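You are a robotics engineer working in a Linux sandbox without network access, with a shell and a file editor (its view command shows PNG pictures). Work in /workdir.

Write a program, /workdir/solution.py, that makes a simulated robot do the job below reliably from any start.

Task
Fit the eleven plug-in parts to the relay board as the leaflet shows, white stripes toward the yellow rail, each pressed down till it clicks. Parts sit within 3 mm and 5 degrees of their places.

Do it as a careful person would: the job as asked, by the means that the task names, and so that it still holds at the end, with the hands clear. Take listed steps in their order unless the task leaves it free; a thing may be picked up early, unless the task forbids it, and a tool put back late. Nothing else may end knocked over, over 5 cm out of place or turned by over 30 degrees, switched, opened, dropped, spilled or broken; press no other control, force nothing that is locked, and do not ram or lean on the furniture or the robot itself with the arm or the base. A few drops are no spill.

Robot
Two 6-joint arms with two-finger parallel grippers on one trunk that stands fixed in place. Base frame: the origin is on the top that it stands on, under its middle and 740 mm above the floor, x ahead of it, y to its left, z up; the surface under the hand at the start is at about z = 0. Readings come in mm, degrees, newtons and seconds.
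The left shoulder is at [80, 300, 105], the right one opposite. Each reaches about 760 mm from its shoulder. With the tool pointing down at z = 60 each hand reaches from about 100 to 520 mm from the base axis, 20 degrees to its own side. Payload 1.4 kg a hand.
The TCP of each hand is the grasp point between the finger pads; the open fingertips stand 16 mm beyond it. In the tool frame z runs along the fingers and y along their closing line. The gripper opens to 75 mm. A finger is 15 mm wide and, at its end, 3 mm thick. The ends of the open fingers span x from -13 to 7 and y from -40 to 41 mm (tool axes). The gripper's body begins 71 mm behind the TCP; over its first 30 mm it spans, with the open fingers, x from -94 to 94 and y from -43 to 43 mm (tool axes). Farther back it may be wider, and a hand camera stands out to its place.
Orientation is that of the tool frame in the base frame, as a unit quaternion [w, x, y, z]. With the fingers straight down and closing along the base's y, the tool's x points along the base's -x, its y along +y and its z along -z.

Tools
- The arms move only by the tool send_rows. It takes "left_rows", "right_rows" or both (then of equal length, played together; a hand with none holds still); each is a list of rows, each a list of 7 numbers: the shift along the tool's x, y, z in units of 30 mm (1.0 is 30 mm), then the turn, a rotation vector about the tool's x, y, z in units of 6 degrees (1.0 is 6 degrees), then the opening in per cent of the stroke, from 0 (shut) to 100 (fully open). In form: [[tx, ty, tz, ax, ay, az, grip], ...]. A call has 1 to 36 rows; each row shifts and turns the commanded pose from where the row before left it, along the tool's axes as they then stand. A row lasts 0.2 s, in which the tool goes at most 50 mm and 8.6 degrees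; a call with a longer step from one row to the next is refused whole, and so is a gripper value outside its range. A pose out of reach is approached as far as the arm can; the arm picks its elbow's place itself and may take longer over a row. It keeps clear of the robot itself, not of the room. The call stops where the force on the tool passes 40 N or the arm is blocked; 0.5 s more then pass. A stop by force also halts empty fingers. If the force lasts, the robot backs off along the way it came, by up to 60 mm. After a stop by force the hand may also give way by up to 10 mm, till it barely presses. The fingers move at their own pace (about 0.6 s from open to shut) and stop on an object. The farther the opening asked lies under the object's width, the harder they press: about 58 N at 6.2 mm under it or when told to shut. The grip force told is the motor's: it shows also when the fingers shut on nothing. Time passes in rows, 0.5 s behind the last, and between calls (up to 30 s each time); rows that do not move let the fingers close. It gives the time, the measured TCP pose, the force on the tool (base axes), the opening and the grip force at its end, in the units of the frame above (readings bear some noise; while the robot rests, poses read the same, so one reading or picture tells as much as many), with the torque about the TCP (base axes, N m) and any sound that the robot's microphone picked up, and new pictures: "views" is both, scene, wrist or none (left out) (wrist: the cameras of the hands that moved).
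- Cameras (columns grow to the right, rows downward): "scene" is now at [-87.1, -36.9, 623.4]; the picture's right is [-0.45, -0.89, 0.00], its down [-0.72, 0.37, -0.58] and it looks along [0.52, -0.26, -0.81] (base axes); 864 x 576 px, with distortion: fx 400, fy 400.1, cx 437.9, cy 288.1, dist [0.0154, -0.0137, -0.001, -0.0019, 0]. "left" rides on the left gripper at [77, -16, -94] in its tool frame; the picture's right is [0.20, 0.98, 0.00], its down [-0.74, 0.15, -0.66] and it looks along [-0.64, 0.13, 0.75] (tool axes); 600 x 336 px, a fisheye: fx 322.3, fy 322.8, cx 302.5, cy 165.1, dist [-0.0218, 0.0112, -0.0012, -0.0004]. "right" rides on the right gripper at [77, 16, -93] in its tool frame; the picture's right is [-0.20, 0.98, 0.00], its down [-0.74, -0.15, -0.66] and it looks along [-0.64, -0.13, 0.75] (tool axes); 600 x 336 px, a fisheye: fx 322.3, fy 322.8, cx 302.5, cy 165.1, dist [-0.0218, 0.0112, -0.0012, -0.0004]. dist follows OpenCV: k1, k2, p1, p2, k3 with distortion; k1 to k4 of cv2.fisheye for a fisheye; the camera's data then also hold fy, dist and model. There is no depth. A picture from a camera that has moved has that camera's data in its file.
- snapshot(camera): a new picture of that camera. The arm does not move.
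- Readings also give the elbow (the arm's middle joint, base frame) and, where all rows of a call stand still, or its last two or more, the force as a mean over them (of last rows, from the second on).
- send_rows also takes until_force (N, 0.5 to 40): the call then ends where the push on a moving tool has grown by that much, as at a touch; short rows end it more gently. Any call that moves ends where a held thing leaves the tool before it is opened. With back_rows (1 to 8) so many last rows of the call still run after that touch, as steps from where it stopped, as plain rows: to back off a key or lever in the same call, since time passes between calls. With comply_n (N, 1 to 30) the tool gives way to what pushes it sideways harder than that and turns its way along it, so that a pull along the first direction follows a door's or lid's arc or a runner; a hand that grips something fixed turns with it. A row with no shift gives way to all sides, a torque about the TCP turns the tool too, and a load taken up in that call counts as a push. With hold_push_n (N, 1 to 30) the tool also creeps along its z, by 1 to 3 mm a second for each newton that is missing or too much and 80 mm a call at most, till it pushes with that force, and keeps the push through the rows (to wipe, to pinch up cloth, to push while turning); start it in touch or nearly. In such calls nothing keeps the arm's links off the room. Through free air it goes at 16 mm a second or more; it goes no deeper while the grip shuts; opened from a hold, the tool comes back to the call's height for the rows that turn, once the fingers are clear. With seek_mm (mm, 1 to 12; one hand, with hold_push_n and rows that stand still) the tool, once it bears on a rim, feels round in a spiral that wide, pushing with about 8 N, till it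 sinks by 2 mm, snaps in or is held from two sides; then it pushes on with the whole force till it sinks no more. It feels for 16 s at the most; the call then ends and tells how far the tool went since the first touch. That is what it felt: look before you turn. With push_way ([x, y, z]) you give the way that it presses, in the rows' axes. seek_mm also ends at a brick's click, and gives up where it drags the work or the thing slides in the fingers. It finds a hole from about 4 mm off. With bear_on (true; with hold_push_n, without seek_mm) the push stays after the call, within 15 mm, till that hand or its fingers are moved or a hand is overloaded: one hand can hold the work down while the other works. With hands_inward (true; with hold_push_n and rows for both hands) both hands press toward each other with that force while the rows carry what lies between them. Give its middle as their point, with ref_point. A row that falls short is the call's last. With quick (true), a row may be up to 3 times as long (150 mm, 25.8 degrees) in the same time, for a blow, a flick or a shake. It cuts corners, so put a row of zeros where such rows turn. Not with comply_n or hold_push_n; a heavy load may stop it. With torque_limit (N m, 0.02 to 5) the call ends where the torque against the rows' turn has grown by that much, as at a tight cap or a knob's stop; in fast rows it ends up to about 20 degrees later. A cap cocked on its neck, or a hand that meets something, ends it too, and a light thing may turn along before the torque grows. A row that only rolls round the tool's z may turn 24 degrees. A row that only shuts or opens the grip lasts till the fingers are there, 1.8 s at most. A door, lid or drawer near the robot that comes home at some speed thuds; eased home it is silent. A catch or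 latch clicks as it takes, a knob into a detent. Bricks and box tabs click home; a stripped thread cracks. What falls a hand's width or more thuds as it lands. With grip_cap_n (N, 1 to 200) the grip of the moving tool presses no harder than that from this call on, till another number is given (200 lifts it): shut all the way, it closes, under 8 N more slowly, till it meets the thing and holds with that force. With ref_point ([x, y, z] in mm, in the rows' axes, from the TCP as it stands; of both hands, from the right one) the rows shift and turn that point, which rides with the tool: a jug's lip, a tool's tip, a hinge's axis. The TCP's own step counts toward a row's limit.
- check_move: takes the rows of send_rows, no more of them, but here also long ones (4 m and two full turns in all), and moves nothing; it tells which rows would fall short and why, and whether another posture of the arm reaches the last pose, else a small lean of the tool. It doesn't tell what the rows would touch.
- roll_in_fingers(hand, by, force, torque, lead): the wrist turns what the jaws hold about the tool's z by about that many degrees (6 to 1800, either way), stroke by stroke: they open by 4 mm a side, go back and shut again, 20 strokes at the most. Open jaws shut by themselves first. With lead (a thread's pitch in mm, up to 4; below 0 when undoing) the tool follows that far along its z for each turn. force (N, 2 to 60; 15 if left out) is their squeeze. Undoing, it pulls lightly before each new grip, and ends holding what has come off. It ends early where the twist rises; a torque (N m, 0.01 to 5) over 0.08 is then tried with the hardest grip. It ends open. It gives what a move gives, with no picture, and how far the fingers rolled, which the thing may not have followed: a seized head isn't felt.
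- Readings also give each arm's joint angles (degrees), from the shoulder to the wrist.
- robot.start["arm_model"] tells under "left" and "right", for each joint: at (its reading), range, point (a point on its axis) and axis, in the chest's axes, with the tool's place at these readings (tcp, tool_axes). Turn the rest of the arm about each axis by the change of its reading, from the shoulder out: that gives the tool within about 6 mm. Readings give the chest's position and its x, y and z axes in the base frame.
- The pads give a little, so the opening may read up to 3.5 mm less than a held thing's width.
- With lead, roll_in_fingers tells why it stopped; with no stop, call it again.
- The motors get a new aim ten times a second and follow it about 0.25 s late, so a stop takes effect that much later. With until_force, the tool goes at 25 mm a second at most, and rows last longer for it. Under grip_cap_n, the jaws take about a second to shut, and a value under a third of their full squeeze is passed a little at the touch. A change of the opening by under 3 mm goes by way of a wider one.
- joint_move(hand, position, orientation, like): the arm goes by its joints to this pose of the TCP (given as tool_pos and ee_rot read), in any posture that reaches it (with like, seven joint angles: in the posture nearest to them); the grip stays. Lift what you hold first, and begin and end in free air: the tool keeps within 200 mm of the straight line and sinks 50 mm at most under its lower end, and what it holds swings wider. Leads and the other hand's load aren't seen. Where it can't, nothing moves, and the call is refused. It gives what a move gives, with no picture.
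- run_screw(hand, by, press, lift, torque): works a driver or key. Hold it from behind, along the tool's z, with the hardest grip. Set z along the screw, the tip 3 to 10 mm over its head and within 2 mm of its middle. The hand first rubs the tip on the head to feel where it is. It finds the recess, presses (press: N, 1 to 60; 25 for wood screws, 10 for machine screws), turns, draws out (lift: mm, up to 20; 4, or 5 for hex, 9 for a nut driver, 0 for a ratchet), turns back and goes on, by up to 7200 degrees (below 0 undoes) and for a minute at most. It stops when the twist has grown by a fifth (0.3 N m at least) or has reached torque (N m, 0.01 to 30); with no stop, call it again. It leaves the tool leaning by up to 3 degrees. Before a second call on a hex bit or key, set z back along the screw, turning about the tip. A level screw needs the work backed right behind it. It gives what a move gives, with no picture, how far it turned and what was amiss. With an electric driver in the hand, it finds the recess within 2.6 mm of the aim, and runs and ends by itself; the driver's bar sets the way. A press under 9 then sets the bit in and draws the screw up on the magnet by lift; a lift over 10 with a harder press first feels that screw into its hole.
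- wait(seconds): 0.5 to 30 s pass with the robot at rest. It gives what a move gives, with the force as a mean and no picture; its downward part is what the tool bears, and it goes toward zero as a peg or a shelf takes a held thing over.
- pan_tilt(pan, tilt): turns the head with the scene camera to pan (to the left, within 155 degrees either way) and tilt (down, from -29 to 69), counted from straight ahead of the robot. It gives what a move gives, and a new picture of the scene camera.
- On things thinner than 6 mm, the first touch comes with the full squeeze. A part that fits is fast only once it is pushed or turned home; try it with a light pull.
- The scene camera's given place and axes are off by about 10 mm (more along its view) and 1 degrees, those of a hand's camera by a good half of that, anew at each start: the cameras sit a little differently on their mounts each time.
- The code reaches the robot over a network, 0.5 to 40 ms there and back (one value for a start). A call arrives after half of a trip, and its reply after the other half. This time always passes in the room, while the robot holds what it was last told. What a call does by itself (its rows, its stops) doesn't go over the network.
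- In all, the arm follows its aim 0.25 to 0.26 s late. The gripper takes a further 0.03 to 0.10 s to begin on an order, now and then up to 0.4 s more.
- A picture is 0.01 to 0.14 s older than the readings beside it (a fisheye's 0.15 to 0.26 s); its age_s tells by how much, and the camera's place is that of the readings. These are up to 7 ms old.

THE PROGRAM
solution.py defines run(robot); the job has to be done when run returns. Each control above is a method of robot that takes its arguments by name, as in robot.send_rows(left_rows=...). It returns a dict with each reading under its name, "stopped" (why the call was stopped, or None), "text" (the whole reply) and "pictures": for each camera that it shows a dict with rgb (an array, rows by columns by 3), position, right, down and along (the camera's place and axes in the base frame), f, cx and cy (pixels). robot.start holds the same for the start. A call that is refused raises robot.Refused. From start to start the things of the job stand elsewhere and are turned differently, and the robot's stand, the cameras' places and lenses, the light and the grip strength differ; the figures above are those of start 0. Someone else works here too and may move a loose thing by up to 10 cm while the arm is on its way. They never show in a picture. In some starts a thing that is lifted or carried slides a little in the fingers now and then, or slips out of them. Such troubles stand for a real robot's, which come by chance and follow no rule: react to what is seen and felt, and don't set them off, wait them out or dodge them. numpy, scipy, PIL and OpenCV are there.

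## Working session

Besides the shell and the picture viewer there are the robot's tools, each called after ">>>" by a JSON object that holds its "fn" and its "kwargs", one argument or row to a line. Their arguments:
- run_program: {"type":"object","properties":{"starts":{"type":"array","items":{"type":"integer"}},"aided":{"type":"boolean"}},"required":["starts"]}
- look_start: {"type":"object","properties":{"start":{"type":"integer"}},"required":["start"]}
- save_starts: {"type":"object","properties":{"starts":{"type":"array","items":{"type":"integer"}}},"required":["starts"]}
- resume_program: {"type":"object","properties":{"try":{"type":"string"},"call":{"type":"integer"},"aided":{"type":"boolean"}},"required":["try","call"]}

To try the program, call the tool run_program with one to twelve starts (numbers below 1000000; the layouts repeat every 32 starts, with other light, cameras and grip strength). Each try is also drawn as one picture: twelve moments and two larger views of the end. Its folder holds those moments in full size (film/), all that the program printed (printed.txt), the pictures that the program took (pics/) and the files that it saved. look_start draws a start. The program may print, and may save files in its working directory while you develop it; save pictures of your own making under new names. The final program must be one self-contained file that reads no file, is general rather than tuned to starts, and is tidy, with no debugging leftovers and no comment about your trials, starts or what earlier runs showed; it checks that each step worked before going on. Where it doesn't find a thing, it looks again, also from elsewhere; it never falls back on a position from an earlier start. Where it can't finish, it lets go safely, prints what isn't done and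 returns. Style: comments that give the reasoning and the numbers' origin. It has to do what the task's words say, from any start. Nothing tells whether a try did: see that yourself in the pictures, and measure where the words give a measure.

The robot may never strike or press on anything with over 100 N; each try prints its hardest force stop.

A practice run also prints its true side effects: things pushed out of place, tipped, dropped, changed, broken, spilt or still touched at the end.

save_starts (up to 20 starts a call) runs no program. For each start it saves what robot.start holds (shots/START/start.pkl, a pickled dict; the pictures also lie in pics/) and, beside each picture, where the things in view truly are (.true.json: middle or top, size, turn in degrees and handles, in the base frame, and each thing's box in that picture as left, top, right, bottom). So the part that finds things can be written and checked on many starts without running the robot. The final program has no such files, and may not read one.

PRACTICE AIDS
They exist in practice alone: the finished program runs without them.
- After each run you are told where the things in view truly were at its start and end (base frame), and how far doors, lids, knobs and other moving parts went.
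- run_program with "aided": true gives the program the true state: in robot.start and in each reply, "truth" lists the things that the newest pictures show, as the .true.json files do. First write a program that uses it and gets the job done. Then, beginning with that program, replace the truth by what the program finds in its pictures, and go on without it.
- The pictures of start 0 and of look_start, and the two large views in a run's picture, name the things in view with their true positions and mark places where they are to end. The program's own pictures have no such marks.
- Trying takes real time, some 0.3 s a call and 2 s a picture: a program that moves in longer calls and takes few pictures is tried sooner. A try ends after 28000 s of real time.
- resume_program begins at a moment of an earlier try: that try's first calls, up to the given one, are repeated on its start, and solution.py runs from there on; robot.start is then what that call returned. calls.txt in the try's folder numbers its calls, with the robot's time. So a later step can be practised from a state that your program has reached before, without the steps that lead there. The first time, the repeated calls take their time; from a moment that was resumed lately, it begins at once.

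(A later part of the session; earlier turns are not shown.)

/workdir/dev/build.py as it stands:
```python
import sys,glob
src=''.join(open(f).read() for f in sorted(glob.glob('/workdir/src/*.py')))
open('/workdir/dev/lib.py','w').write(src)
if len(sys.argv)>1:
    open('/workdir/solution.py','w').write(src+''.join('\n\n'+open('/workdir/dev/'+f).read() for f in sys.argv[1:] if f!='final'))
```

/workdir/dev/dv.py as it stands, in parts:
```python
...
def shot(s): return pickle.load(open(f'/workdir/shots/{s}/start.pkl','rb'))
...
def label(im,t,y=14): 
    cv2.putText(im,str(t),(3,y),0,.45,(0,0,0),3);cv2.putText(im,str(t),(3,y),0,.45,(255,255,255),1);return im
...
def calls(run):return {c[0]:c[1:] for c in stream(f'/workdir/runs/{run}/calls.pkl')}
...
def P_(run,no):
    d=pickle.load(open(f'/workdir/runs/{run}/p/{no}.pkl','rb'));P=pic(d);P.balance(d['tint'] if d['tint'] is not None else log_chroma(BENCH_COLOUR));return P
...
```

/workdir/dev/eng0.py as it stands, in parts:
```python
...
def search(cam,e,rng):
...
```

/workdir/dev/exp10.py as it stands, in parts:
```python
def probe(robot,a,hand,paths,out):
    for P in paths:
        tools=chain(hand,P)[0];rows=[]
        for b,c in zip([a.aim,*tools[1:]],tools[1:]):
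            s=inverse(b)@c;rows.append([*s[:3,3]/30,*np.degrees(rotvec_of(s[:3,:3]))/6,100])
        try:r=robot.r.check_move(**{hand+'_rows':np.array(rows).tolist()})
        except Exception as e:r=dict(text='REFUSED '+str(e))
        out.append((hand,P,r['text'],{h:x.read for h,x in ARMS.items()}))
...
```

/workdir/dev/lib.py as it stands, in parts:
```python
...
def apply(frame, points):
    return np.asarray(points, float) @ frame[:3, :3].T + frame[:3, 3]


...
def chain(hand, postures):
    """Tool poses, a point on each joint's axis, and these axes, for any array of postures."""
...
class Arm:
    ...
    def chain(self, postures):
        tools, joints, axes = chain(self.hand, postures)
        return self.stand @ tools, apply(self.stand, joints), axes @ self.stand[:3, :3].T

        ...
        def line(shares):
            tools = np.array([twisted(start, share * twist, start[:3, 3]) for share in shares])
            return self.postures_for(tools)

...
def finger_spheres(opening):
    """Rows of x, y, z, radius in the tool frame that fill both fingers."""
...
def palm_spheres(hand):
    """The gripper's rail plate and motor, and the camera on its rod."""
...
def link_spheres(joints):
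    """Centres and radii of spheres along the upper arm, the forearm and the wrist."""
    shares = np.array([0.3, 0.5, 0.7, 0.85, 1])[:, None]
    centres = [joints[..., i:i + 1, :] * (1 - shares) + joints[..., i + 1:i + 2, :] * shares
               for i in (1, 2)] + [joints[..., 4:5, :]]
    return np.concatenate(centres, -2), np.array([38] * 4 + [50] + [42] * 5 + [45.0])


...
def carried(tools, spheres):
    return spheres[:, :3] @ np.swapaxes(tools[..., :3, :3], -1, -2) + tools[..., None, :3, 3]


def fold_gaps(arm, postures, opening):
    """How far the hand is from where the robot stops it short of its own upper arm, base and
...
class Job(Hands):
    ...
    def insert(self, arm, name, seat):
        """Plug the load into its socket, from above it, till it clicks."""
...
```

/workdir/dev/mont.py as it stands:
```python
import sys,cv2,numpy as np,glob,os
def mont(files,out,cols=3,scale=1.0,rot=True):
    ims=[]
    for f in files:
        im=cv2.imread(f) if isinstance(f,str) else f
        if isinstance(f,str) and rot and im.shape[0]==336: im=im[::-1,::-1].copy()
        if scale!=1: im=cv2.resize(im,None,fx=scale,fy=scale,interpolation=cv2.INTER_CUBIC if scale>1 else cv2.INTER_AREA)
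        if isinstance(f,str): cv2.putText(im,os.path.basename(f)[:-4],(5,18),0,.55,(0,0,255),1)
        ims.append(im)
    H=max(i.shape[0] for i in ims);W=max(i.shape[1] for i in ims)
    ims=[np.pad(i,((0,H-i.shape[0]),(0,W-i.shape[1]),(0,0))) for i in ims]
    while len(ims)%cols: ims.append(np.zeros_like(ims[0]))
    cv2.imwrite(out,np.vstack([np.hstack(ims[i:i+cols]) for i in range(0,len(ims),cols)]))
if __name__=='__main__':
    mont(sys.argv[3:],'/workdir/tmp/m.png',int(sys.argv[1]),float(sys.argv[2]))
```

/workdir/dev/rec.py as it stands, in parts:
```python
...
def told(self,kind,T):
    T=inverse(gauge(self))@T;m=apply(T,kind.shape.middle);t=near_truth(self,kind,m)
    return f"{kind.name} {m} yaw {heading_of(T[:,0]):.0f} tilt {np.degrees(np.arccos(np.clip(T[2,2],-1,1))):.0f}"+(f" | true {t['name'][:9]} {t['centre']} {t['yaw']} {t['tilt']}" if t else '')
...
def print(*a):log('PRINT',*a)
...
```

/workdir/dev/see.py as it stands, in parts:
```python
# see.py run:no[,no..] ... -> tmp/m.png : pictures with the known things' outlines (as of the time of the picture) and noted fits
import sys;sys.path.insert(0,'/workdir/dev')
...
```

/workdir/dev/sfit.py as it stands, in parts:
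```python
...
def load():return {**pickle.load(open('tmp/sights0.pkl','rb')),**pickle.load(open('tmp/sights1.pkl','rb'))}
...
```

```bash
cd /workdir; cat src/20_models.py src/22_parts.py src/44_survey.py
```

```text
# ------------------------------------------------------------------------ the hardware
# The measures below were taken from close pictures of the board, the parts and the fingers.
# Board frame: origin on the bench under the board's middle, x to the right when the yellow
# rail is in front, y away from the rail.

PCB_TOP = 24.0
# name: x, y, half width, half depth, rim above the PCB, material
SOCKETS = {
    "K1": (-84, 46, 12.7, 15.75, 15.4, "black"), "K2": (-34, 46, 12.7, 15.75, 15.4, "black"),
    "K3": (16, 46, 12.7, 15.75, 15.4, "black"), "K4": (66, 46, 12.7, 15.75, 15.4, "black"),
    "F1": (-84, -6, 16.7, 6.75, 15.4, "black"), "F2": (-28, -6, 16.7, 6.75, 15.4, "black"),
    "U1": (36, -6, 22.45, 14.95, 16.0, "beige"), "BZ1": (98, -12, 13.0, 16.45, 15.8, "beige"),
    "X1": (-84, -56, 10.0, 6.85, 9.0, "header"), "X2": (-24, -56, 17.5, 6.85, 9.0, "header"),
    "X3": (40, -56, 12.5, 6.85, 9.0, "header")}
SOCKET_FLOOR = PCB_TOP + 8.3
# The slots in the sockets' floors, by the socket's first letter: x, y, half length.
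SLOTS = {"K": [(0, 9, 2.6), (-5.5, 1, 2.6), (5.5, 1, 2.6), (-5.5, -9, 2.6), (5.5, -9, 2.6)],
         "F": [(-8, 0, 4.7), (8, 0, 4.7)], "U": [(0, 7.9, 8.1), (0, -7.9, 15.7)],
         "B": [(0, 7, 2.1), (-5, -6, 2.1), (5, -6, 2.1)], "X": []}


def board_base():
    """The fixture's plate, the PCB and the two rails."""
    return [box("steel", (-147, 147), (-90, 90), (0, 4)),
            box("pcb", (-124.6, 124.6), (-78, 78), (PCB_TOP - 1.6, PCB_TOP)),
            box("rail", (-125, 125), (-88, -78), (4, PCB_TOP + 0.4)),
            box("steel", (-125, 125), (78, 88), (4, PCB_TOP + 0.1))]


def socket_solids(name):
    """Four walls that slope inward at the top, a floor, and its slots."""
    x, y, wide, deep, rim, material = SOCKETS[name]
    profile = [(0, PCB_TOP), (0, PCB_TOP + rim), (2, PCB_TOP + rim - 3), (2, PCB_TOP)]
    solids = []
    for side in (-1, 1):
        for signs in ([(-1, side), (1, side)], [(side, -1), (side, 1)]):
            solids.append((material, np.array([[x + a * (wide - inset), y + b * (deep - inset), z]
                                               for a, b in signs for inset, z in profile])))
    if SLOTS[name[0]]:
        solids.append(box(material, span(x, wide - 2), span(y, deep - 2), (PCB_TOP, SOCKET_FLOOR)))
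    return solids + [box("hole", span(x + a, half), span(y + b, 0.9),
                         (SOCKET_FLOOR - 1, SOCKET_FLOOR + 0.05)) for a, b, half in SLOTS[name[0]]]


BOARD = Shape(board_base() + [s for name in SOCKETS for s in socket_solids(name)], 2.5)
# Boxes that hold all of the board: plate, PCB with rails, the two clamps, and the sockets.
BOARD_LIMITS = ([((-147, -90, -10), (147, 90, 4)), ((-125, -88, 0), (125, 88, PCB_TOP + 0.4)),
                 ((-143, -62, 0), (-118, -36, PCB_TOP + 8)), ((118, -62, 0), (143, -36, PCB_TOP + 8))]
                + [((x - wide, y - deep, 0), (x + wide, y + deep, PCB_TOP + rim))
                   for x, y, wide, deep, rim, _ in SOCKETS.values()])
KITTING_BLOCK = Shape([box("pink", (-85, 85), (-70, 70), (0, 12))])
# The leaflet is a card that leans back by 25 degrees from the front edge of its flat foot.
CARD = pose(about_x(-25), (0, -96.5, 0))
LEAFLET = Shape([("paper", apply(CARD, box("paper", (-210, 210), (0, 1), (0, 292))[1]))], 4)

# Tool frame: z along the fingers, y along their closing line, the camera on the +x side.
# Sections of a finger from its tip backward: z, back x, front x, inner y, outer y.
FINGER_SECTIONS = [(13.9, -6.6, 5.4, 0, 2.9), (-13.2, -29.6, 5.7, 0.8, 7.5),
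                   (-50.8, -63.6, 5.8, 3.2, 23.2), (-64.3, -63.6, 4.9, 3.2, 24.1)]
FINGERTIP = 16.0


@functools.lru_cache(None)
def finger_shape(opening):
    solids = []
    for side in (-1, 1):
        rings = [[[x, side * (y + opening / 2), z] for x in (back, front) for y in (inner, outer)]
                 for z, back, front, inner, outer in FINGER_SECTIONS]
        solids += [("finger", np.vstack(pair)) for pair in zip(rings, rings[1:])]
    return Shape(solids)

# Part frame: origin under the middle of the pins' ends, z up, the white stripe toward -y.
# The first solid of each part is its body, whose underside comes to rest in the socket.

def stripe(half, ys, z):
    return box("white", span(0, half), ys, (z - 0.5, z + 0.1))


def relay_solids(colour):
    return ([box(colour, span(0, 10.3), span(0, 13.5), (6.5, 38)), stripe(9.1, (-12.2, -7), 38)]
            + [box("metal", span(x, 2), span(y, 0.4), (0, 9)) for x, y, _ in SLOTS["K"]])


def fuse_solids(colour):
    return ([box(colour, span(0, 14.4), span(0, 3.85), (6.5, 24.8)),
             box(colour, span(0, 15), span(0, 4.7), (24.8, 28))]
            + [box("metal", span(x, 4.1), span(0, 0.4), (0, 9)) for x, _, _ in SLOTS["F"]])


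def processor_solids():
    return ([box("purple", span(0, 20), span(0, 12.2), (6.75, 23.4)), stripe(18.1, (-12, -7.4), 23.4),
             box("metal", span(0, 12), (-5.4, 9.5), (22.4, 26))]
            + [box("pins", span(x, half - 0.6), span(y, 0.4), (0, 7)) for x, y, half in SLOTS["U"]])


def buzzer_solids():
    return ([box("black", span(0, 10.3), span(0, 14), (7, 18.35)), stripe(9.15, (-12.9, -8.1), 18.35),
             cylinder("black", 0, 3.2, 9.86, (17.35, 31), 20)]
            + [box("metal", span(x, 1.3), span(y, 0.4), (0, 7)) for x, y, _ in SLOTS["B"]])


def terminal_solids(ways):
    half = 2.5 * ways
    solids = [box("green", span(0, half), span(0, 7.1), (9.9, 26)), stripe(half - 0.6, (-6.8, -2.55), 26),
              box("green", span(0, half), (-3.4, 5), (0, 9.9)), box("green", span(0, 1.1), (5, 6.75), (0, 9.9))]
    for x in 5 * np.arange(ways) - 2.5 * (ways - 1):
        solids += [box("hole", span(x, 1.5), (-7.2, -6), (12.5, 18.5)),
                   cylinder("pins", x, 2.8, 1.9, (25, 26.1), 6)]
    return solids


def spread_directions(count):
    heights = 1 - (2 * np.arange(count) + 1) / count
    angles = np.arange(count) * np.pi * (3 - 5 ** 0.5)
    rings = np.sqrt(1 - heights ** 2)
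    return np.c_[rings * np.cos(angles), rings * np.sin(angles), heights]


def axes_along(direction):
    """Some right-handed axes whose z is the given unit vector."""
    x = unit(np.cross([0.12, 0.99, 0.07], direction))
    return np.array([x, np.cross(direction, x), direction]).T


SIGHT_LINES = spread_directions(300)


# The ways in which a box can lie flat: on its foot, on its four sides, on its top.
LYING = np.array([np.eye(3), about_x(90), about_x(-90), about_y(90), about_y(-90), about_x(180)])


def turn_between(start, end):
    return Rotation.align_vectors([end], [start])[0].as_matrix()


class Kind:
    """A kind of part. A fuse has no stripe and fits either way round."""

    def __init__(self, name, colour, solids):
        self.name, self.colour, self.shape = name, colour, Shape(solids, 1.5)
        self.striped = any(material == "white" for material, _ in solids)

    def lying(self):
        """LYING for this part, each on the largest face of its hull that is nearly level then."""
        hull = ConvexHull(self.shape.hull)
        a, b, c = hull.points[hull.simplices.T]
        normals, areas = hull.equations[:, :3], np.linalg.norm(np.cross(b - a, c - a), axis=1)
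        areas = (normals @ normals.T > 0.9999) @ areas
        return np.array([turn_between(way @ normals[np.argmax(areas * (normals @ way[2] < -0.99))], -UP) @ way
                         for way in LYING])

    def aspects(self):
        """Along each of SIGHT_LINES: 400 evenly spread points that show, taken from the part's
        middle, their materials, and the area that they cover together (mm2)."""
        shape, distance = self.shape, 170
        spread = (np.arange(1, 801)[:, None] * [0.7548777, 0.5698403]) % 1
        points, materials, areas = [], [], []
        for line in SIGHT_LINES:
            axes, eye = axes_along(line), shape.middle - distance * line
            local = (shape.corners - eye) @ axes
            flat = local[:, :2] / local[:, 2:]
            rays = unit(np.c_[flat.min(0) + spread * np.ptp(flat, axis=0), np.ones(800)]) @ axes.T
            depth, face = shape.cast(eye, rays)
            hits = np.resize(np.flatnonzero(face >= 0), 400)
            points.append(eye + rays[hits] * depth[hits, None] - shape.middle)
            materials.append(shape.material[face[hits]])
            areas.append((face >= 0).mean() * np.ptp(flat, axis=0).prod() * distance ** 2)
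        return np.array(points, np.float32), np.array(materials), np.array(areas)


KINDS = {kind.name: kind for kind in (
    Kind("buzzer", "black", buzzer_solids()), Kind("processor module", "purple", processor_solids()),
    *(Kind(f"{colour} fuse", colour, fuse_solids(colour)) for colour in ("red", "yellow")),
    *(Kind(f"{colour} relay", colour, relay_solids(colour)) for colour in ("blue", "orange")),
    *(Kind(f"{ways}-way terminal block", "green", terminal_solids(ways)) for ways in (3, 4, 6)))}
# The leaflet's steps 2 to 5, in its order (step 1 shows the bare board).
STEPS = [{"BZ1": "buzzer", "U1": "processor module"},
         {"F1": "red fuse", "F2": "yellow fuse"},
         {"K1": "blue relay", "K2": "orange relay", "K3": "orange relay", "K4": "blue relay"},
         {"X1": "3-way terminal block", "X2": "6-way terminal block", "X3": "4-way terminal block"}]


def seat_of(name, kind):
    """A part's pose on the board when it is home in the named socket, and the height of the
    socket's rim in the part's frame."""
    x, y, _, _, rim, _ = SOCKETS[name]
    underside = kind.shape.solids[0][1][:, 2].min()
    # A terminal block sits on the rim, and its plug is 0.8 mm off its middle.
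    place = (x, y - 0.8, PCB_TOP + rim - underside) if name[0] == "X" else (x, y, SOCKET_FLOOR - underside)
    return pose(position=place), PCB_TOP + rim - place[2]

# ------------------------------------------------------------------------ calibration

class Thing:
    """Something whose pose is known to within `doubt` mm. `resting` things stand flat, at their
    present height."""

    def __init__(self, kind, shape, frame, resting=True, doubt=0.0):
        self.kind, self.shape, self.resting, self.doubt = kind, shape, resting, doubt
        self.pose = self.first_pose = frame

    @property
    def middle(self):
        return apply(self.pose, self.shape.middle)

    @property
    def body(self):
        return self.shape, self.pose

    def block(self):
        """Its place is in doubt, but not its height."""
        sideways = self.doubt * np.sqrt(1 - np.minimum(self.pose[2, :3] ** 2, 1))
        return Block(self.pose, self.shape.low - sideways, self.shape.high + sideways)

    def prior(self, shift, angle, height, tilt):
        """Stiffness of the pose; `height` and `tilt` count for a resting thing only."""
        if self.resting:
            return stiffness([shift, shift, height], [tilt, tilt, angle])
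        return stiffness(shift, angle)


def lever(arm_length):
    """Turns a twist about one point into the twist about a point this far from it."""
    matrix = np.eye(6)
    matrix[:3, 3:] = np.cross(np.eye(3), arm_length).T
    return matrix


class Survey:
    """Finds the joints' errors, the cameras' true mounts and the things' poses that together
    explain all pictures best (least squares). It gets better with every thing looked at."""

    # What is left unexplained in a camera's pose, in mm and degrees.
    UNEXPLAINED = np.linalg.inv(stiffness(0.4, 0.1))
    # All poses are reckoned from where the board was first seen, on a level bench. Against
    # that the whole robot may be off by centimetres and lean by a degree; its three columns
    # agree among themselves far better.
    STANDS = np.linalg.inv(np.kron(np.ones((3, 3)), np.linalg.inv(stiffness([25, 25, 5], [0.8, 1.2, 3])))
                           + np.kron(np.eye(3), np.linalg.inv(stiffness(1, [0.15, 0.15, 0.01]))))

    def __init__(self, arms):
        self.arms, self.sightings, self.weighed = arms, [], 0
        # For each camera: the twist of its mount, in its own axes.
        self.mounts = {name: np.zeros(6) for name in ("left", "right", "scene")}
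        # And the twist of what carries it (an arm or the neck) against the level bench.
        self.stands = {name: np.zeros(6) for name in self.mounts}

    def mount(self, camera):
        drawn = drawn_mount(camera) if camera in self.arms else np.eye(4)
        return drawn @ pose(turn(self.mounts[camera][3:]), self.mounts[camera][:3])

    def place(self, picture):
        """Give a picture the pose that the calibration now tells for it."""
        if picture.camera not in self.arms:
            picture.pose = twisted(picture.told, self.stands["scene"], np.zeros(3)) @ self.mount("scene")
            return
        arm = self.arms[picture.camera]
        picture.tool, picture.joints, picture.axes = arm.chain(picture.read + (arm.errors * picture.causes).sum(0))
        picture.pose = picture.tool @ self.mount(picture.camera)
        picture.fingers = [(picture.finger_shape, picture.tool)]

    def add(self, picture, fit, thing=None):
        """Note a fit in one picture, in the camera's axes. Without a thing it is of the fingers."""
        axes = np.kron(np.eye(2), picture.pose[:3, :3])
        information, pull = axes.T @ fit.information @ axes, axes.T @ fit.pull
        pivot = apply(inverse(picture.pose), fit.pivot)
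        spread = lever(pivot) @ self.UNEXPLAINED @ lever(pivot).T
        softening = np.linalg.inv(np.eye(6) + information @ spread)
        view = copy.copy(picture)
        view.raw = view.rgb = view.features = None
        self.sightings.append((view, thing, inverse(picture.pose) @ fit.pose, pivot,
                               softening @ information, softening @ pull))

    def solve(self, pictures, wary=False):
        """Improve all unknowns, and place these pictures anew. Unless `wary`, the newest
        sightings are believed however far they are from what was thought."""
        self.weighed = len(self.sightings) if wary else self.weighed
        things = list(dict.fromkeys(thing for _, thing, *_ in self.sightings if thing))
        mount_at = {name: 6 * i for i, name in enumerate(self.mounts)}
        stand_at = {name: 18 + 6 * i for i, name in enumerate(self.stands)}
        arm_at = {name: 36 + 18 * i for i, name in enumerate(self.arms)}
        thing_at = {thing: 72 + 6 * i for i, thing in enumerate(things)}
        # The task gives the cameras' errors: 10 mm and 1 degree, about half that on a hand.
        priors = block_diag(
            *[stiffness([4, 4, 7], 0.5)] * 2, stiffness([10, 10, 20], 1), self.STANDS,
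            *[np.diag(ERROR_SPREADS.ravel() ** -2)] * 2,
            *[stiffness(0.1, 0.05) if thing.shape is BOARD else thing.prior(100, 30, 0.25, 0.6) for thing in things])
        for _ in range(2 if wary else 3):
            now = np.concatenate(
                [*self.mounts.values(), *self.stands.values()]
                + [(arm.errors - USUAL_ERRORS).ravel() for arm in self.arms.values()]
                + [twist_between(t.first_pose, t.pose, t.middle) for t in things])
            matrix, vector = priors.copy(), -priors @ now
            self.strains = []
            for picture, thing, relative, pivot, information, pull in self.sightings:
                self.place(picture)
                columns = [mount_at[picture.camera] + np.arange(6)]
                slopes = [-lever(pivot)]
                if thing:
                    to_camera = np.kron(np.eye(2), picture.pose[:3, :3].T)
                    point = apply(picture.pose, pivot)
                    columns += [thing_at[thing] + np.arange(6), stand_at[picture.camera] + np.arange(6)]
                    slopes += [to_camera @ lever(point - thing.middle), -to_camera @ lever(point)]
                    if picture.camera in self.arms:
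                        swings = np.c_[np.cross(picture.axes, point - picture.joints), picture.axes]
                        columns.append(arm_at[picture.camera] + np.arange(18))
                        slopes += [-to_camera @ np.radians(swings.T) * cause for cause in picture.causes]
                predicted = inverse(picture.pose) @ (thing.pose if thing else picture.tool)
                miss = twist_between(predicted, relative, pivot)
                columns, slopes = np.concatenate(columns), np.hstack(slopes)
                # A fit that has gone wrong disagrees with all the others, and is weighed down.
                self.strains.append(miss @ information @ miss)
                trust = 1 / (1 + self.strains[-1] / 40) if len(self.strains) <= self.weighed else 1
                matrix[np.ix_(columns, columns)] += trust * slopes.T @ information @ slopes
                vector[columns] += trust * slopes.T @ (information @ miss + pull)
            step = np.linalg.solve(matrix, vector)
            for name, at in mount_at.items():
                self.mounts[name] = self.mounts[name] + step[at:at + 6]
            for name, at in stand_at.items():
                self.stands[name] = self.stands[name] + step[at:at + 6]
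            for name, at in arm_at.items():
                self.arms[name].stand = twisted(np.eye(4), self.stands[name], np.zeros(3))
                self.arms[name].errors = self.arms[name].errors + step[at:at + 18].reshape(3, 6)
            for thing, at in thing_at.items():
                thing.pose = twisted(thing.pose, step[at:at + 6], thing.middle)
        self.weighed = len(self.sightings)
        for picture in pictures:
            self.place(picture)
```

```bash
cd /workdir; export OMP_NUM_THREADS=1 OPENBLAS_NUM_THREADS=1; python3 dev/build.py rec.py; cat > tmp/b1.py <<'E'
import sys;sys.path.insert(0,'dev')
from dv import *
import re
D=[]
for f in ('017_start5','017_start1'):
    for hand,P,text,reads in pickle.load(open(f'runs/{f}/probe.pkl','rb')):
        m=re.search(r'\(row (\d+): (.*?);',text)
        D.append((f,hand,P,int(m[1]) if m else 99,m[2] if m else '',reads))
import collections
print(collections.Counter((d[0],d[1],d[4]) for d in D))
pickle.dump(D,open('tmp/probes.pkl','wb'))
# body boundary postures
B=[(d[1],d[2][d[3]],d[2][d[3]-1]) for d in D if 'body' in d[4] and d[3]>1]
sp=np.vstack([finger_spheres(75)[::3],palm_spheres('right')])
out=[]
for hand,p,q in B:
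    p=(p+q)/2
    T,J,_=chain(hand,p);sp=np.vstack([finger_spheres(75),palm_spheres(hand)]);C=apply(T,sp[:,:3]);L,r=link_spheres(J)
    C=np.vstack([C,L]);R=np.r_[sp[:,3],r]
    d=np.linalg.norm(C[:,:2]-[-70,0],axis=1)-R;i=d.argmin()
    out.append((hand,p,C[i],R[i],i-len(sp),d[i]))
for o in out[::6]:print(o[0],o[1].round(),o[2].round(),round(o[3]),o[4],round(o[5]))
import matplotlib;matplotlib.use('Agg')
import matplotlib.pyplot as plt
fig,ax=plt.subplots(1,2,figsize=(16,8))
for o in out:
    ax[0].add_patch(plt.Circle(o[2][:2],o[3]+.5,fill=False,color=plt.cm.jet(o[2][2]/500),lw=.5))
    ax[1].plot(o[5],o[2][2],'.',color='r' if o[4]>=0 else 'b' if o[3]>9 else 'g')
ax[0].set_xlim(-400,300);ax[0].set_ylim(-350,350);ax[0].set_aspect(1);ax[0].grid();ax[1].grid()
plt.savefig('tmp/m.png',dpi=80)
E
python3 tmp/b1.py
```

```text
Counter({('017_start1', 'right', 'the arm would meet the other arm'): 242, ('017_start5', 'right', ''): 239, ('017_start1', 'right', ''): 238, ('017_start5', 'right', "the arm would meet the robot's body"): 210, ('017_start5', 'left', "the arm would meet the robot's body"): 74, ('017_start5', 'left', ''): 68, ('017_start5', 'right', 'the arm would meet the other arm'): 43, ('017_start1', 'right', "the arm would meet the robot's body"): 30, ('017_start5', 'right', "the arm can't take that pose from this posture"): 8, ('017_start5', 'left', 'the arm would meet the other arm'): 8})
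right [ 81.  -8. 117.  20.   2.  40.] [ 10.  -3. 186.] 19 -1 61
right [-79. -56. 149.  35.  29.  10.] [  23. -104.  251.] 50 4 90
right [100. -19. 154. -27.  27. -30.] [  1.  14. 186.] 10 -31 62
right [-83. -77. 145.  78. -47. -89.] [ 29. -65. 164.] 50 4 69
right [107.  20.  69.  56.  48.  30.] [-33.   5. 406.] 42 8 -5
right [-66. -34. 142.  65.  21.  43.] [   8. -184.  324.] 50 4 150
right [104. -10. 117.  77.   5. -89.] [-29. -64. 184.] 10 -35 66
right [ 85.   0. 111.  16. -17.  28.] [ -5.  -0. 186.] 19 -1 46
right [ 98.  21. 104.  79.  40. -82.] [ 15.  17. 194.] 45 10 41
right [ 59.   8. 139.  59. -34.  73.] [ 44. -54. 158.] 19 -1 107
right [ 99.  15.  95.  43. -34. -27.] [-76.  38. 179.] 10 -36 28
right [105.  25.  82.  20. -44. -49.] [-20.  -3. 333.] 42 7 8
right [ 84. -14. 108.  38. -44.   2.] [-54.  13. 260.] 2 -98 19
right [  85.    8.  112.   49.  -31. -116.] [  5.  26. 172.] 10 -34 69
right [102.  19.  97.  32. -40.  88.] [ -4.   7. 309.] 42 8 24
right [105.  21.  47.  75. -25.  16.] [-69.   2. 369.] 8 -4 -5
right [105.  10.  87.  52. -15. -88.] [-25.   5. 395.] 42 9 4
right [ 113.    9.   68.   43.   49. -109.] [-79.  21. 441.] 45 10 -22
right [107. -16.  93.  33.   4. -26.] [-71.   3. 419.] 10 -26 -7
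right [107.  -3.  65.  66.  43.  52.] [-71. -21. 365.] 19 -1 2
right [ 68. -43. 153.  34.  27.  16.] [ 110. -176.  211.] 45 10 207
right [-50. -43. 132.  73. -36. -42.] [ -44. -176.  296.] 50 4 128
right [ 85. -20. 152.  15.  45.   9.] [  78. -108.  174.] 45 10 138
right [100. -17. 101.  56.  -1. -40.] [-42. -26. 327.] 10 -31 28
right [ 81. -12. 139.  -6. -29.  56.] [-38. -60. 176.] 19 -1 49
right [ 81. -28. 149.  28. -37. -45.] [-18. -83.  48.] 1 -117 97
right [114.  21.  39.  53. -16. -19.] [-61. -30. 526.] 42 9 -11
right [-122.  -47.  169.    7.  -16.   29.] [ 150. -154.  286.] 50 4 218
right [ 99.  -1. 104.  39.  45.  27.] [ 12.   8. 315.] 45 10 38
right [107.   7.  93.  74.  48.  -3.] [-29.  -1. 307.] 45 10 -4
right [101. -18. 123.  24.  22. -35.] [-17.  27. 248.] 10 -31 50
right [ 77.  -4. 127.  72. -10.  29.] [ 34. -89. 121.] 10 -37 126
right [ 87. -16. 112.  28. -45. -67.] [-27.   3. 269.] 8 -55 35
right [ 56. -34. 154.  50. -51.  66.] [ -5. -74. 116.] 1 -114 97
right [103.  23.  92.  27.  48. -74.] [-17.  26. 304.] 42 8 17
left [-104.   24.   95.   35.  -63.   -2.] [-18. -27. 289.] 42 8 16
left [109. -83. 172.  24. -31.  67.] [140.  72. 135.] 50 4 172
left [ 35. -36. 135.  72.  27.  10.] [-50. 223. 319.] 50 4 173
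left [-93.  -1. 109.  13.   1.  -4.] [ 17. -11. 168.] 19 -1 69
left [-90. -33. 160.  -1.  -9. -73.] [-62.  82. 119.] 19 -1 63
left [ 62. -76. 123.  63. -39. -28.] [-49.  92. 170.] 50 4 44
left [ 72. -82. 134.  77. -54.  27.] [-14.  70. 141.] 50 4 40
left [-101.   -7.  111.   36.  -16.   31.] [  5.  17. 308.] 45 10 32
left [ 67. -50. 148.  68. -39.  68.] [-11. 134. 275.] 50 4 96
left [-105.   27.   94.   12.   41.  -13.] [-20.   2. 288.] 42 7 8
left [ 62. -59. 133.  78.  10. -23.] [-38. 119. 241.] 50 4 73
left [-91.   0. 101.  35.  46. -65.] [-74.  42. 334.] 19 -1 23
left [-89.   7.  89.  28.  28. -58.] [-71. -31. 318.] 19 -1 12
right [ 88.  23. 107.  14.  22.  95.] [ 71. -17. 269.] 42 7 100
right [106.  44.  50.  76. -21.  66.] [-31.  15. 317.] 42 6 0
right [103.  14. 100.  21.  21. -29.] [-17.  22. 320.] 42 9 16
right [ 82.  33. 101.  -8.   2. -41.] [ 98. -28. 262.] 42 6 128
right [ 75.  27. 116. -17. -48. -52.] [129. -33. 229.] 42 7 160Traceback (most recent call last):
  File "/workdir/tmp/b1.py", line 23, in <module>
    import matplotlib;matplotlib.use('Agg')
    ^^^^^^^^^^^^^^^^^
ModuleNotFoundError: No module named 'matplotlib'
```

```bash
cd /workdir; export OMP_NUM_THREADS=1 OPENBLAS_NUM_THREADS=1; cat > tmp/b2.py <<'E'
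import sys;sys.path.insert(0,'dev')
from dv import *
D=pickle.load(open('tmp/probes.pkl','rb'))
class A:
    def __init__(s,h):s.hand=h
    def readings_for(s,p):return p
rows=[]
for f,hand,P,k,why,reads in D:
    if 'body' in why and k>1:
        fg=fold_gaps(A(hand),P[k-1:k+1],75)
        T,J,_=chain(hand,P[k]);m=1 if hand=='right' else -1
        rows.append((hand,P[k],fg,J[2]*[1,m,1],J[3]*[1,m,1],J[4]*[1,m,1],T[:3,3]*[1,m,1],k))
print(len(rows),sum(r[2][1]<5 for r in rows))
for r in sorted([r for r in rows if r[1][1]<-25 and r[2][1]>5],key=lambda r:r[1][0]*(1 if r[0]=='right' else -1)):print(r[0][0],r[1].round(),r[2].round(),r[3].round(),r[4].round(),r[5].round(),r[6].round(),r[7])
E
python3 tmp/b2.py
```

```text
314 70
r [-81. -57. 150.  35.  30.  11.] [16. 11.] [  27. -101.  248.] [  67. -345.  295.] [  77. -403.  250.] [  16. -505.  126.] 27
r [-74. -86. 147.  43.  25. -56.] [67. 60.] [ -5. -66. 124.] [  44. -244.  296.] [  64. -313.  277.] [  -2. -461.  220.] 34
l [ 73. -83. 135.  77. -55.  27.] [50. 50.] [-10. -68. 136.] [  35. -216.  335.] [  51. -271.  289.] [ -79. -349.  209.] 34
r [-69. -78. 124.  78.  25.  68.] [64. 57.] [-25. -78. 158.] [  22. -202.  371.] [  44. -259.  330.] [  59. -393.  223.] 31
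l [ 68. -50. 149.  69. -39.  69.] [12.  6.] [  -9. -131.  273.] [  86. -363.  296.] [  92. -378.  224.] [ -33. -436.  120.] 33
r [-65. -70. 142.  82. -41.  61.] [14.  8.] [-36. -93. 195.] [  54. -287.  329.] [  68. -317.  263.] [ 204. -282.  163.] 34
l [ 63. -77. 124.  63. -39. -29.] [52. 45.] [-46. -88. 165.] [  15. -211.  376.] [  46. -273.  351.] [  20. -420.  266.] 30
r [-60. -85. 128.  79.   9. -63.] [43. 37.] [-63. -91. 127.] [  -1. -196.  347.] [  31. -250.  308.] [  39. -390.  207.] 35
l [ 43. -56.  56. -35.  11.  25.] [252. 250.] [ -85. -165.  253.] [-129. -123.  497.] [-160.  -94.  558.] [-196.  -41.  718.] 22
r [ 50. -47. 141.  77.  30. -83.] [20.  5.] [ -51. -433.  284.] [ 108. -243.  327.] [ 115. -234.  255.] [ 217. -300.  133.] 25
r [ 55. -33. 141.  75. -33.  82.] [25. 11.] [ -10. -400.  327.] [ 134. -194.  306.] [ 132. -198.  233.] [  21. -136.  117.] 25
r [ 57. -34. 156.  50. -52.  67.] [19. 10.] [  -9. -408.  323.] [ 120. -206.  247.] [ 126. -196.  174.] [  -9. -118.  102.] 31
l [ -61.  -41.  139.   81.   32. -100.] [16.  6.] [ -13. -434.  304.] [ 107. -214.  331.] [ 108. -213.  258.] [   4. -144.  139.] 30
r [ 83. -28. 150.  27. -38. -45.] [17.  8.] [  47. -402.  338.] [  77. -165.  258.] [  82. -128.  195.] [ 11. -69.  49.] 31
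r [ 88. -54. 151.  11. -14.  45.] [120. 114.] [  52. -493.  260.] [  62. -243.  288.] [  65. -173.  264.] [  1. -34. 185.] 27
r [ 88. -26. 109.  41. -40. -29.] [169. 168.] [  57. -396.  341.] [  64. -162.  433.] [  66. -100.  393.] [-22.  -1. 283.] 24
l [-92. -33. 162.  -2.  -9. -74.] [98. 89.] [  64. -424.  326.] [  57. -195.  221.] [  55. -136.  177.] [35. -5. 67.] 33
l [-95. -33. 129.  34.  44.  48.] [128. 123.] [  70. -422.  327.] [  50. -173.  361.] [  45. -117.  314.] [-54. -34. 200.] 26
l [-101.  -35.  117.   34.   13.   39.] [170. 168.] [  85. -427.  322.] [  40. -198.  415.] [  27. -133.  382.] [-10.  -2. 277.] 26
r [102. -40. 132.  21.   3.  63.] [189. 184.] [  91. -445.  308.] [  40. -203.  357.] [  26. -137.  328.] [-36.  -1. 243.] 29
r [102. -26. 132.   9.  15. -15.] [131. 126.] [  80. -391.  343.] [  26. -146.  330.] [ 12. -81. 298.] [ 40.  51. 190.] 33
r [103. -25. 130.  47.   7. -64.] [118. 110.] [  81. -389.  344.] [  24. -144.  336.] [  16. -111.  271.] [ 62. -43. 120.] 29
r [104. -31. 118.  39.  14. 103.] [203. 200.] [  88. -411.  332.] [  29. -176.  402.] [  15. -119.  358.] [-22.  19. 262.] 33
r [106. -33. 152.  14.  24. -86.] [112. 104.] [  94. -418.  327.] [  27. -185.  258.] [  12. -133.  208.] [ 90. -12. 114.] 29
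r [111. -70. 144.  66. -24. -75.] [17.  7.] [ 142. -513.  193.] [  64. -309.  318.] [  46. -265.  262.] [ -18. -181.  126.] 31
r [111. -27. 109.  58.  20.  91.] [189. 187.] [  96. -392.  340.] [  11. -174.  434.] [  -7. -130.  378.] [-32. -20. 247.] 32
l [-114.  -53.  156.    7.  -30.  -13.] [61. 57.] [ 138. -474.  263.] [  35. -244.  269.] [   7. -181.  245.] [ 22. -35. 155.] 33
r [119. -32. 129.  52.  37. 109.] [129. 122.] [ 117. -403.  330.] [  -4. -184.  355.] [ -22. -152.  291.] [ -7. -40. 162.] 33
```

```bash
cd /workdir; ls runs/016_start26 runs/016_start26/film | head -60
```

```text
runs/016_start26:
calls.pkl
calls.txt
film
film.png
log.txt
notes.pkl
p
pics
printed.txt
solution.py
state114.pkl
state158.pkl
state255.pkl
state26.pkl
state362.pkl
state400.pkl
state433.pkl
state463.pkl
state553.pkl
state569.pkl
state585.pkl

runs/016_start26/film:
00_0s.png
01_72s.png
02_179s.png
03_352s.png
04_462s.png
05_647s.png
06_890s.png
07_1095s.png
08_1247s.png
09_1474s.png
10_1869s.png
11_2132s.png
```

View /workdir/runs/016_start26/film.png

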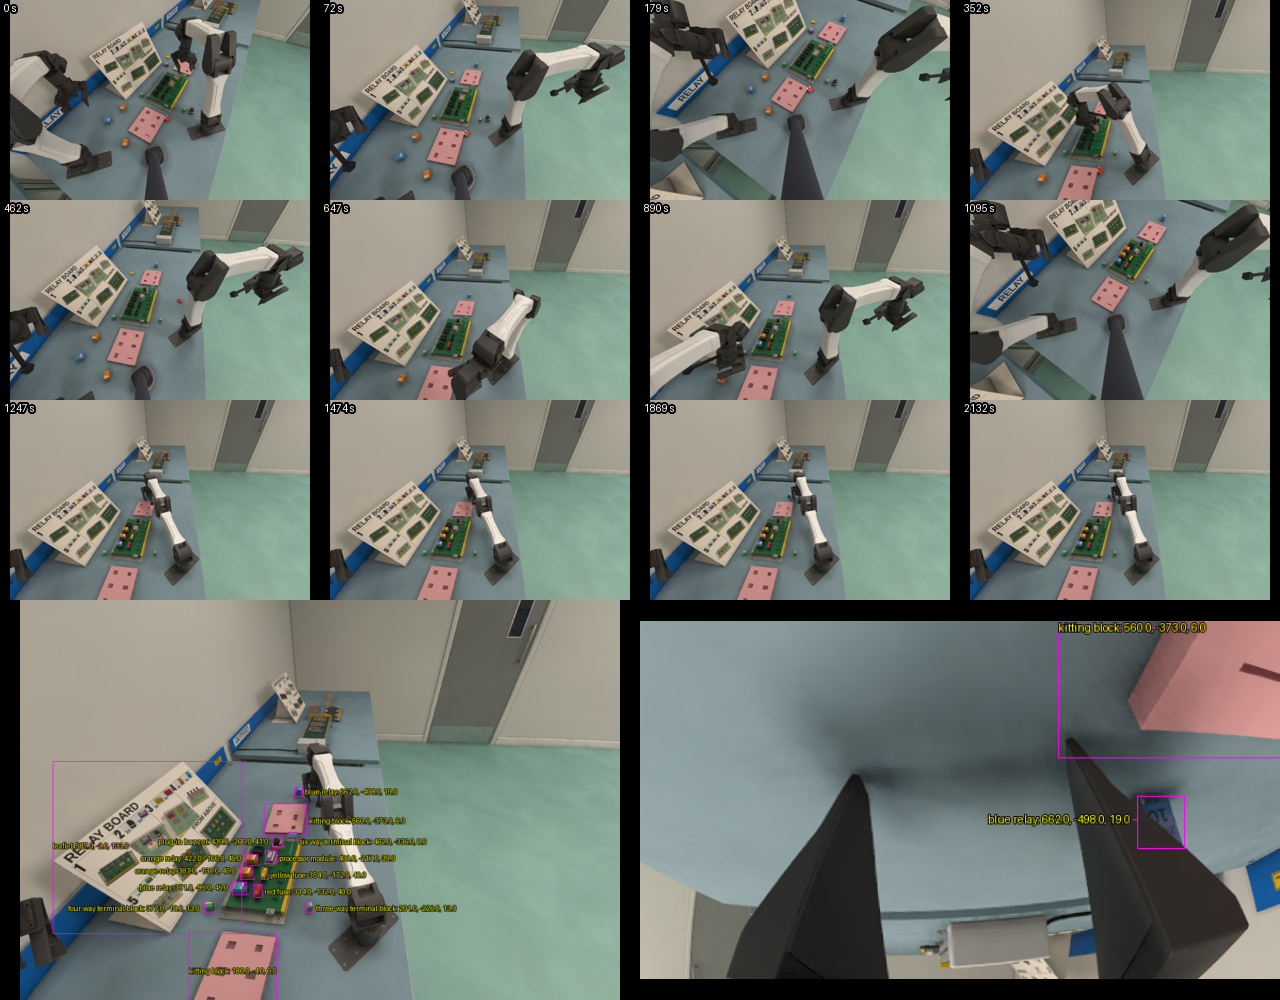

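```bash
cd /workdir; export OMP_NUM_THREADS=1 OPENBLAS_NUM_THREADS=1; cat > tmp/b3.py <<'E'
import sys;sys.path.insert(0,'dev')
from dv import *
D=pickle.load(open('tmp/probes.pkl','rb'))
class A:
    def __init__(s,h):s.hand=h
    def readings_for(s,p):return p
# plot free-space occupancy of wrist, elbow, palm centre, tcp (top view by height band), and the blocked ones
free=[];blk=[]
for f,hand,P,k,why,reads in D:
    m=np.array([1,1 if hand=='right' else -1,1])
    T,J,_=chain(hand,P);pts=np.concatenate([J[:,2:5],carried(T,np.array([[-44,0,-112],[-44,0,-79.],[0,0,0],[88,0,-107]]))],1)*m
    free.append(pts[:k])
    if 'body' in why and k>1 and fold_gaps(A(hand),P[k:k+1],75)[0]>14:blk.append(pts[k])
free=np.concatenate(free);blk=np.array(blk);print(len(blk))
ims=[]
for z0,z1 in((0,120),(120,200),(200,280),(280,360),(360,460),(460,700)):
    im=np.full((440,440,3),255,np.uint8)
    px=lambda p:(int(220-p[1]),int(220-p[0]))
    for g in range(-200,201,50):cv2.line(im,px((g,-220)),px((g,220)),(220,220,220));cv2.line(im,px((-220,g)),px((220,g)),(220,220,220))
    for j,col in enumerate([(0,0,255),(0,140,255),(0,200,200),(0,180,0),(200,200,0),(255,0,0),(255,0,255)]):
        for p in free[:,j]:
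            if z0<=p[2]<z1:cv2.circle(im,px(p),1,col,-1)
    cv2.circle(im,px((0,0)),3,(0,0,0),-1);label(im,(z0,z1));ims.append(im)
cv2.imwrite('tmp/m.png',np.vstack([np.hstack(ims[:3]),np.hstack(ims[3:])]))
E
python3 tmp/b3.py
```

```text
232
```

View /workdir/tmp/m.png

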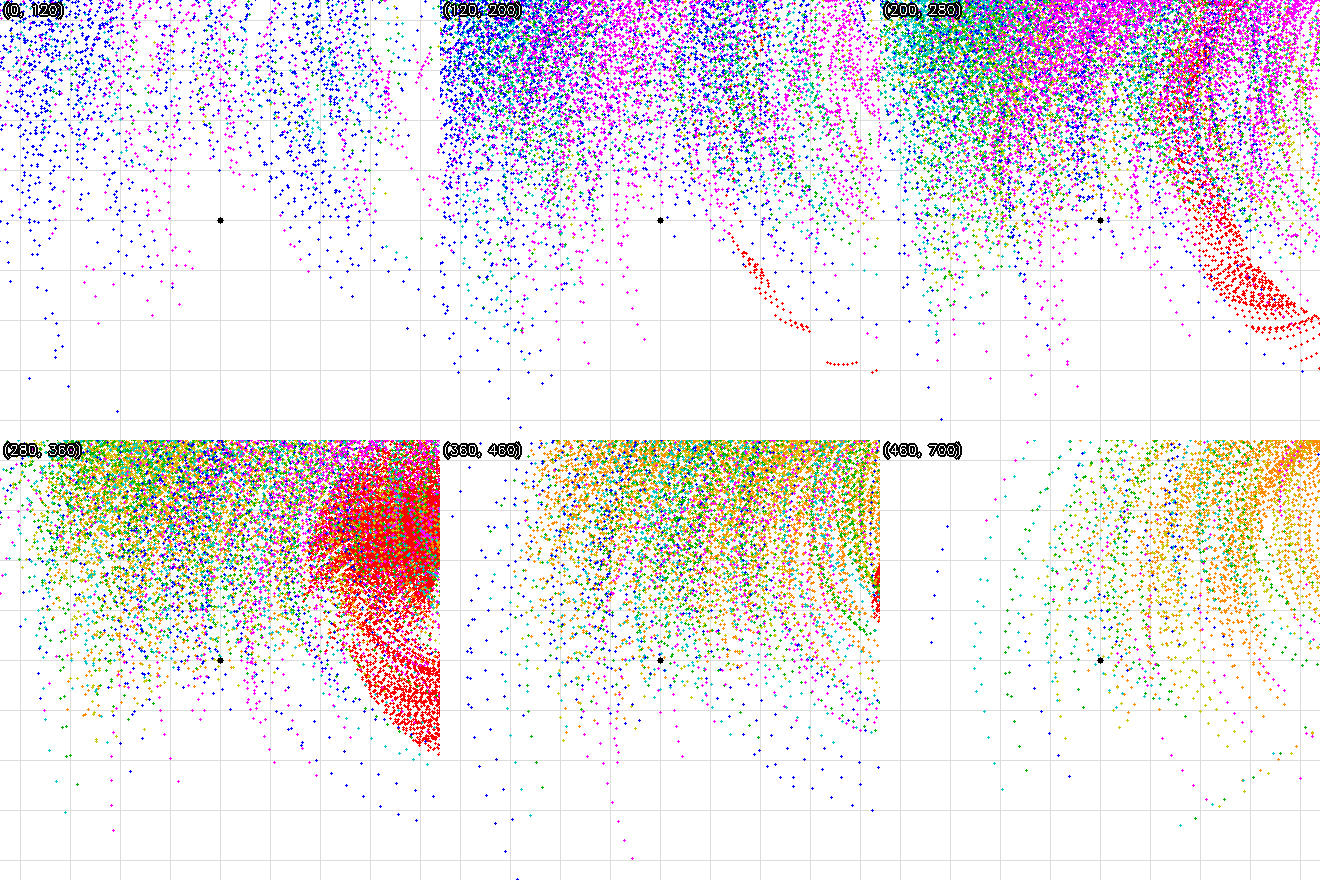

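```bash
cd /workdir; export OMP_NUM_THREADS=1 OPENBLAS_NUM_THREADS=1; cat > tmp/b4.py <<'E'
import sys;sys.path.insert(0,'dev')
from dv import *
from scipy.optimize import least_squares
D=pickle.load(open('tmp/probes.pkl','rb'))
class A:
    def __init__(s,h):s.hand=h
    def readings_for(s,p):return p
def spheres(hand,P):
    T,J,_=chain(hand,P);f=finger_spheres(75)[::3];p=palm_spheres(hand);L,r=link_spheres(J)
    C=np.concatenate([carried(T,f),carried(T,p),L],1)
    cls=np.r_[[0]*len(f),[1]*25,[2]*3,3,[4]*5,5,[6]*4,7,[8]*4,9,10]
    return C,np.r_[f[:,3],p[:,3],r],cls
F=[];B=[]
for f,hand,P,k,why,reads in D:
    C,R,cls=spheres(hand,P);fg=fold_gaps(A(hand),P,75)
    kk=min(k,36)
    F.append(C[max(1,kk-5):kk])
    if 'body' in why and k>1 and fg[k]>10:B.append(C[k])
F=np.concatenate(F);B=np.array(B);print(F.shape,B.shape)
F=F[(np.linalg.norm(F[...,:2]-[-50,0],axis=2)-R).min(1)<120];print(F.shape)
def cap(C,a,b):
    o=C-a;u=b-a;s=np.clip(o@u/(u@u),0,1);return np.linalg.norm(o-s[...,None]*u,axis=-1)
def model(x,C):
    r=R+np.r_[0,x[6:16]][cls]
    d1=cap(C,np.array([x[0],0,0]),np.array([x[1],0,600]))-x[2]
    d2=cap(C,np.array([x[3],0,0]),np.array([x[3],0,x[4]]))-x[5]
    return (np.minimum(d1,d2)-r).min(1)
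def res(x):return np.r_[np.minimum(model(x,F)-1,0),np.maximum(model(x,B)+1,0),x[6:16]*.05]
for x0 in ([-40,-90,30,0,100,50],[-70,-70,30,0,100,50],[-70,-70,40,-20,160,50],[0,-90,20,-60,160,50]):
    r=least_squares(res,np.r_[x0,np.zeros(10)],loss='soft_l1',f_scale=3,diff_step=None,x_scale=10);x=r.x
    print(round(r.cost),x.round(),np.percentile(model(x,F),[0,1,5]),np.percentile(model(x,B),[50,90,95,99,100]))
E
python3 tmp/b4.py; python3 - <<'E'
import sys;sys.path.insert(0,'/workdir/dev')
from dv import *
for s in range(0,32,4):
    d=shot(s);p=d['pictures']['scene'];print(s,p['position'],d.get('head pan, tilt'),np.round(p['along'],2))
c=calls('016_start26')
for n,(f,k,r) in c.items():
    if f=='pan_tilt':print(n,k)
import glob
for no in range(1,20):
    P=P_('016_start26',no)
    if P.camera=='scene':print(no,P.told[:3,3],P.told[:3,2])
E
```

```text
(5800, 75, 3) (236, 75, 3)
(2512, 75, 3)
5723 [  44. -186.   17.   -8.   51.   58.   14.   -2.   11.   -7.   -7.    0.   13.   -4.    9.  -12.] [-20.16  -3.39   5.09] [ -6.99  23.24  59.22  90.07 114.35]
5728 [  46. -186.   16.   -8.   50.   58.   14.   -2.    0.   -7.   -7.   -0.   13.   -4.   10.  -10.] [-20.1   -3.33   5.14] [ -6.75  23.31  59.3   90.04 113.5 ]
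3174 [  36. -190.   26.   87.  272.  -22.    8.  -16.    8.  -12.   -9.    0.    3.   -6.   -7.  -15.] [-16.85  -4.02   3.35] [-7.07 13.56 27.83 49.35 75.21]
7052 [  99. -173.    1.  -28.  191.   30.    3.  -17.   -9.    0.  -13.    0.   -1.   -7.   -3.  -23.] [-22.12  -6.82   1.39] [ -3.13  23.85  62.73  92.23 107.29]
0 [-87.1 -36.9 623.4] [-26.8, 54.2] [ 0.52 -0.26 -0.81]
4 [-87.3 -22.  617.2] [-16.9, 58.7] [ 0.5  -0.15 -0.85]
8 [-91.8 -29.1 615.5] [-23.1, 60.0] [ 0.46 -0.2  -0.87]
12 [-90.3 -25.2 615.4] [-19.8, 60.0] [ 0.47 -0.17 -0.87]
16 [-92.2 -27.  614.4] [-21.7, 60.8] [ 0.45 -0.18 -0.87]
20 [-89.5 -25.8 616.4] [-20.1, 59.3] [ 0.48 -0.18 -0.86]
24 [-81.8 -16.7 621.3] [-12.1, 55.7] [ 0.55 -0.12 -0.83]
28 [-83.4   1.4 617.8] [1.0, 58.3] [ 0.53  0.01 -0.85]
3 {'pan': -35.10431039982394, 'tilt': 50.366531587314874}
4 {'pan': -13.912815701554008, 'tilt': 68.0}
5 {'pan': -39.17729480301595, 'tilt': 37.40128352581814}
22 {'pan': -35.10428820202566, 'tilt': 50.366643694700976}
23 {'pan': -13.912378146516136, 'tilt': 68.0}
24 {'pan': -39.17731107179665, 'tilt': 37.40135426100848}
28 {'pan': -35.104300717227, 'tilt': 50.36665547050216}
29 {'pan': -13.912374612644996, 'tilt': 68.0}
30 {'pan': -39.17732133839872, 'tilt': 37.40136141945999}
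59 {'pan': -35.10436154461687, 'tilt': 50.366642596923946}
60 {'pan': -13.91330060062306, 'tilt': 68.0}
61 {'pan': -39.17719116186381, 'tilt': 37.40134507791702}
160 {'pan': -35.10435218756162, 'tilt': 50.36633431604547}
161 {'pan': -13.914144222433682, 'tilt': 68.0}
162 {'pan': -39.17714227969082, 'tilt': 37.401153700908345}
189 {'pan': -35.10427446966385, 'tilt': 50.3662602248504}
190 {'pan': -13.914101046908835, 'tilt': 68.0}
191 {'pan': -39.177094088725234, 'tilt': 37.40110952948168}
201 {'pan': -35.10254169283762, 'tilt': 50.36631248514742}
202 {'pan': -13.909086767678518, 'tilt': 68.0}
203 {'pan': -39.176083716177565, 'tilt': 37.40117320516673}
477 {'pan': -35.10257359561754, 'tilt': 50.36576436616324}
478 {'pan': -13.910544666237818, 'tilt': 68.0}
479 {'pan': -39.1760677367392, 'tilt': 37.400835423340986}
525 {'pan': -35.10300857032642, 'tilt': 50.365745992910995}
526 {'pan': -13.911807687254612, 'tilt': 68.0}
527 {'pan': -39.17632325798331, 'tilt': 37.40081649779428}
1 [-83.2 -22.5 621.4] [ 0.54 -0.16 -0.82]
4 [-89.6 -49.6 628.8] [ 0.52 -0.37 -0.77]
5 [-99.5 -15.1 605.8] [ 0.36 -0.09 -0.93]
6 [-83.6 -62.4 650.1] [ 0.62 -0.5  -0.61]
14 [-89.6 -49.7 628.8] [ 0.52 -0.37 -0.77]
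15 [-99.3 -15.1 605.9] [ 0.36 -0.09 -0.93]
16 [-83.5 -62.4 650.1] [ 0.62 -0.5  -0.61]
18 [-89.5 -49.6 628.9] [ 0.52 -0.37 -0.77]
19 [-99.4 -15.2 605.8] [ 0.36 -0.09 -0.93]
```

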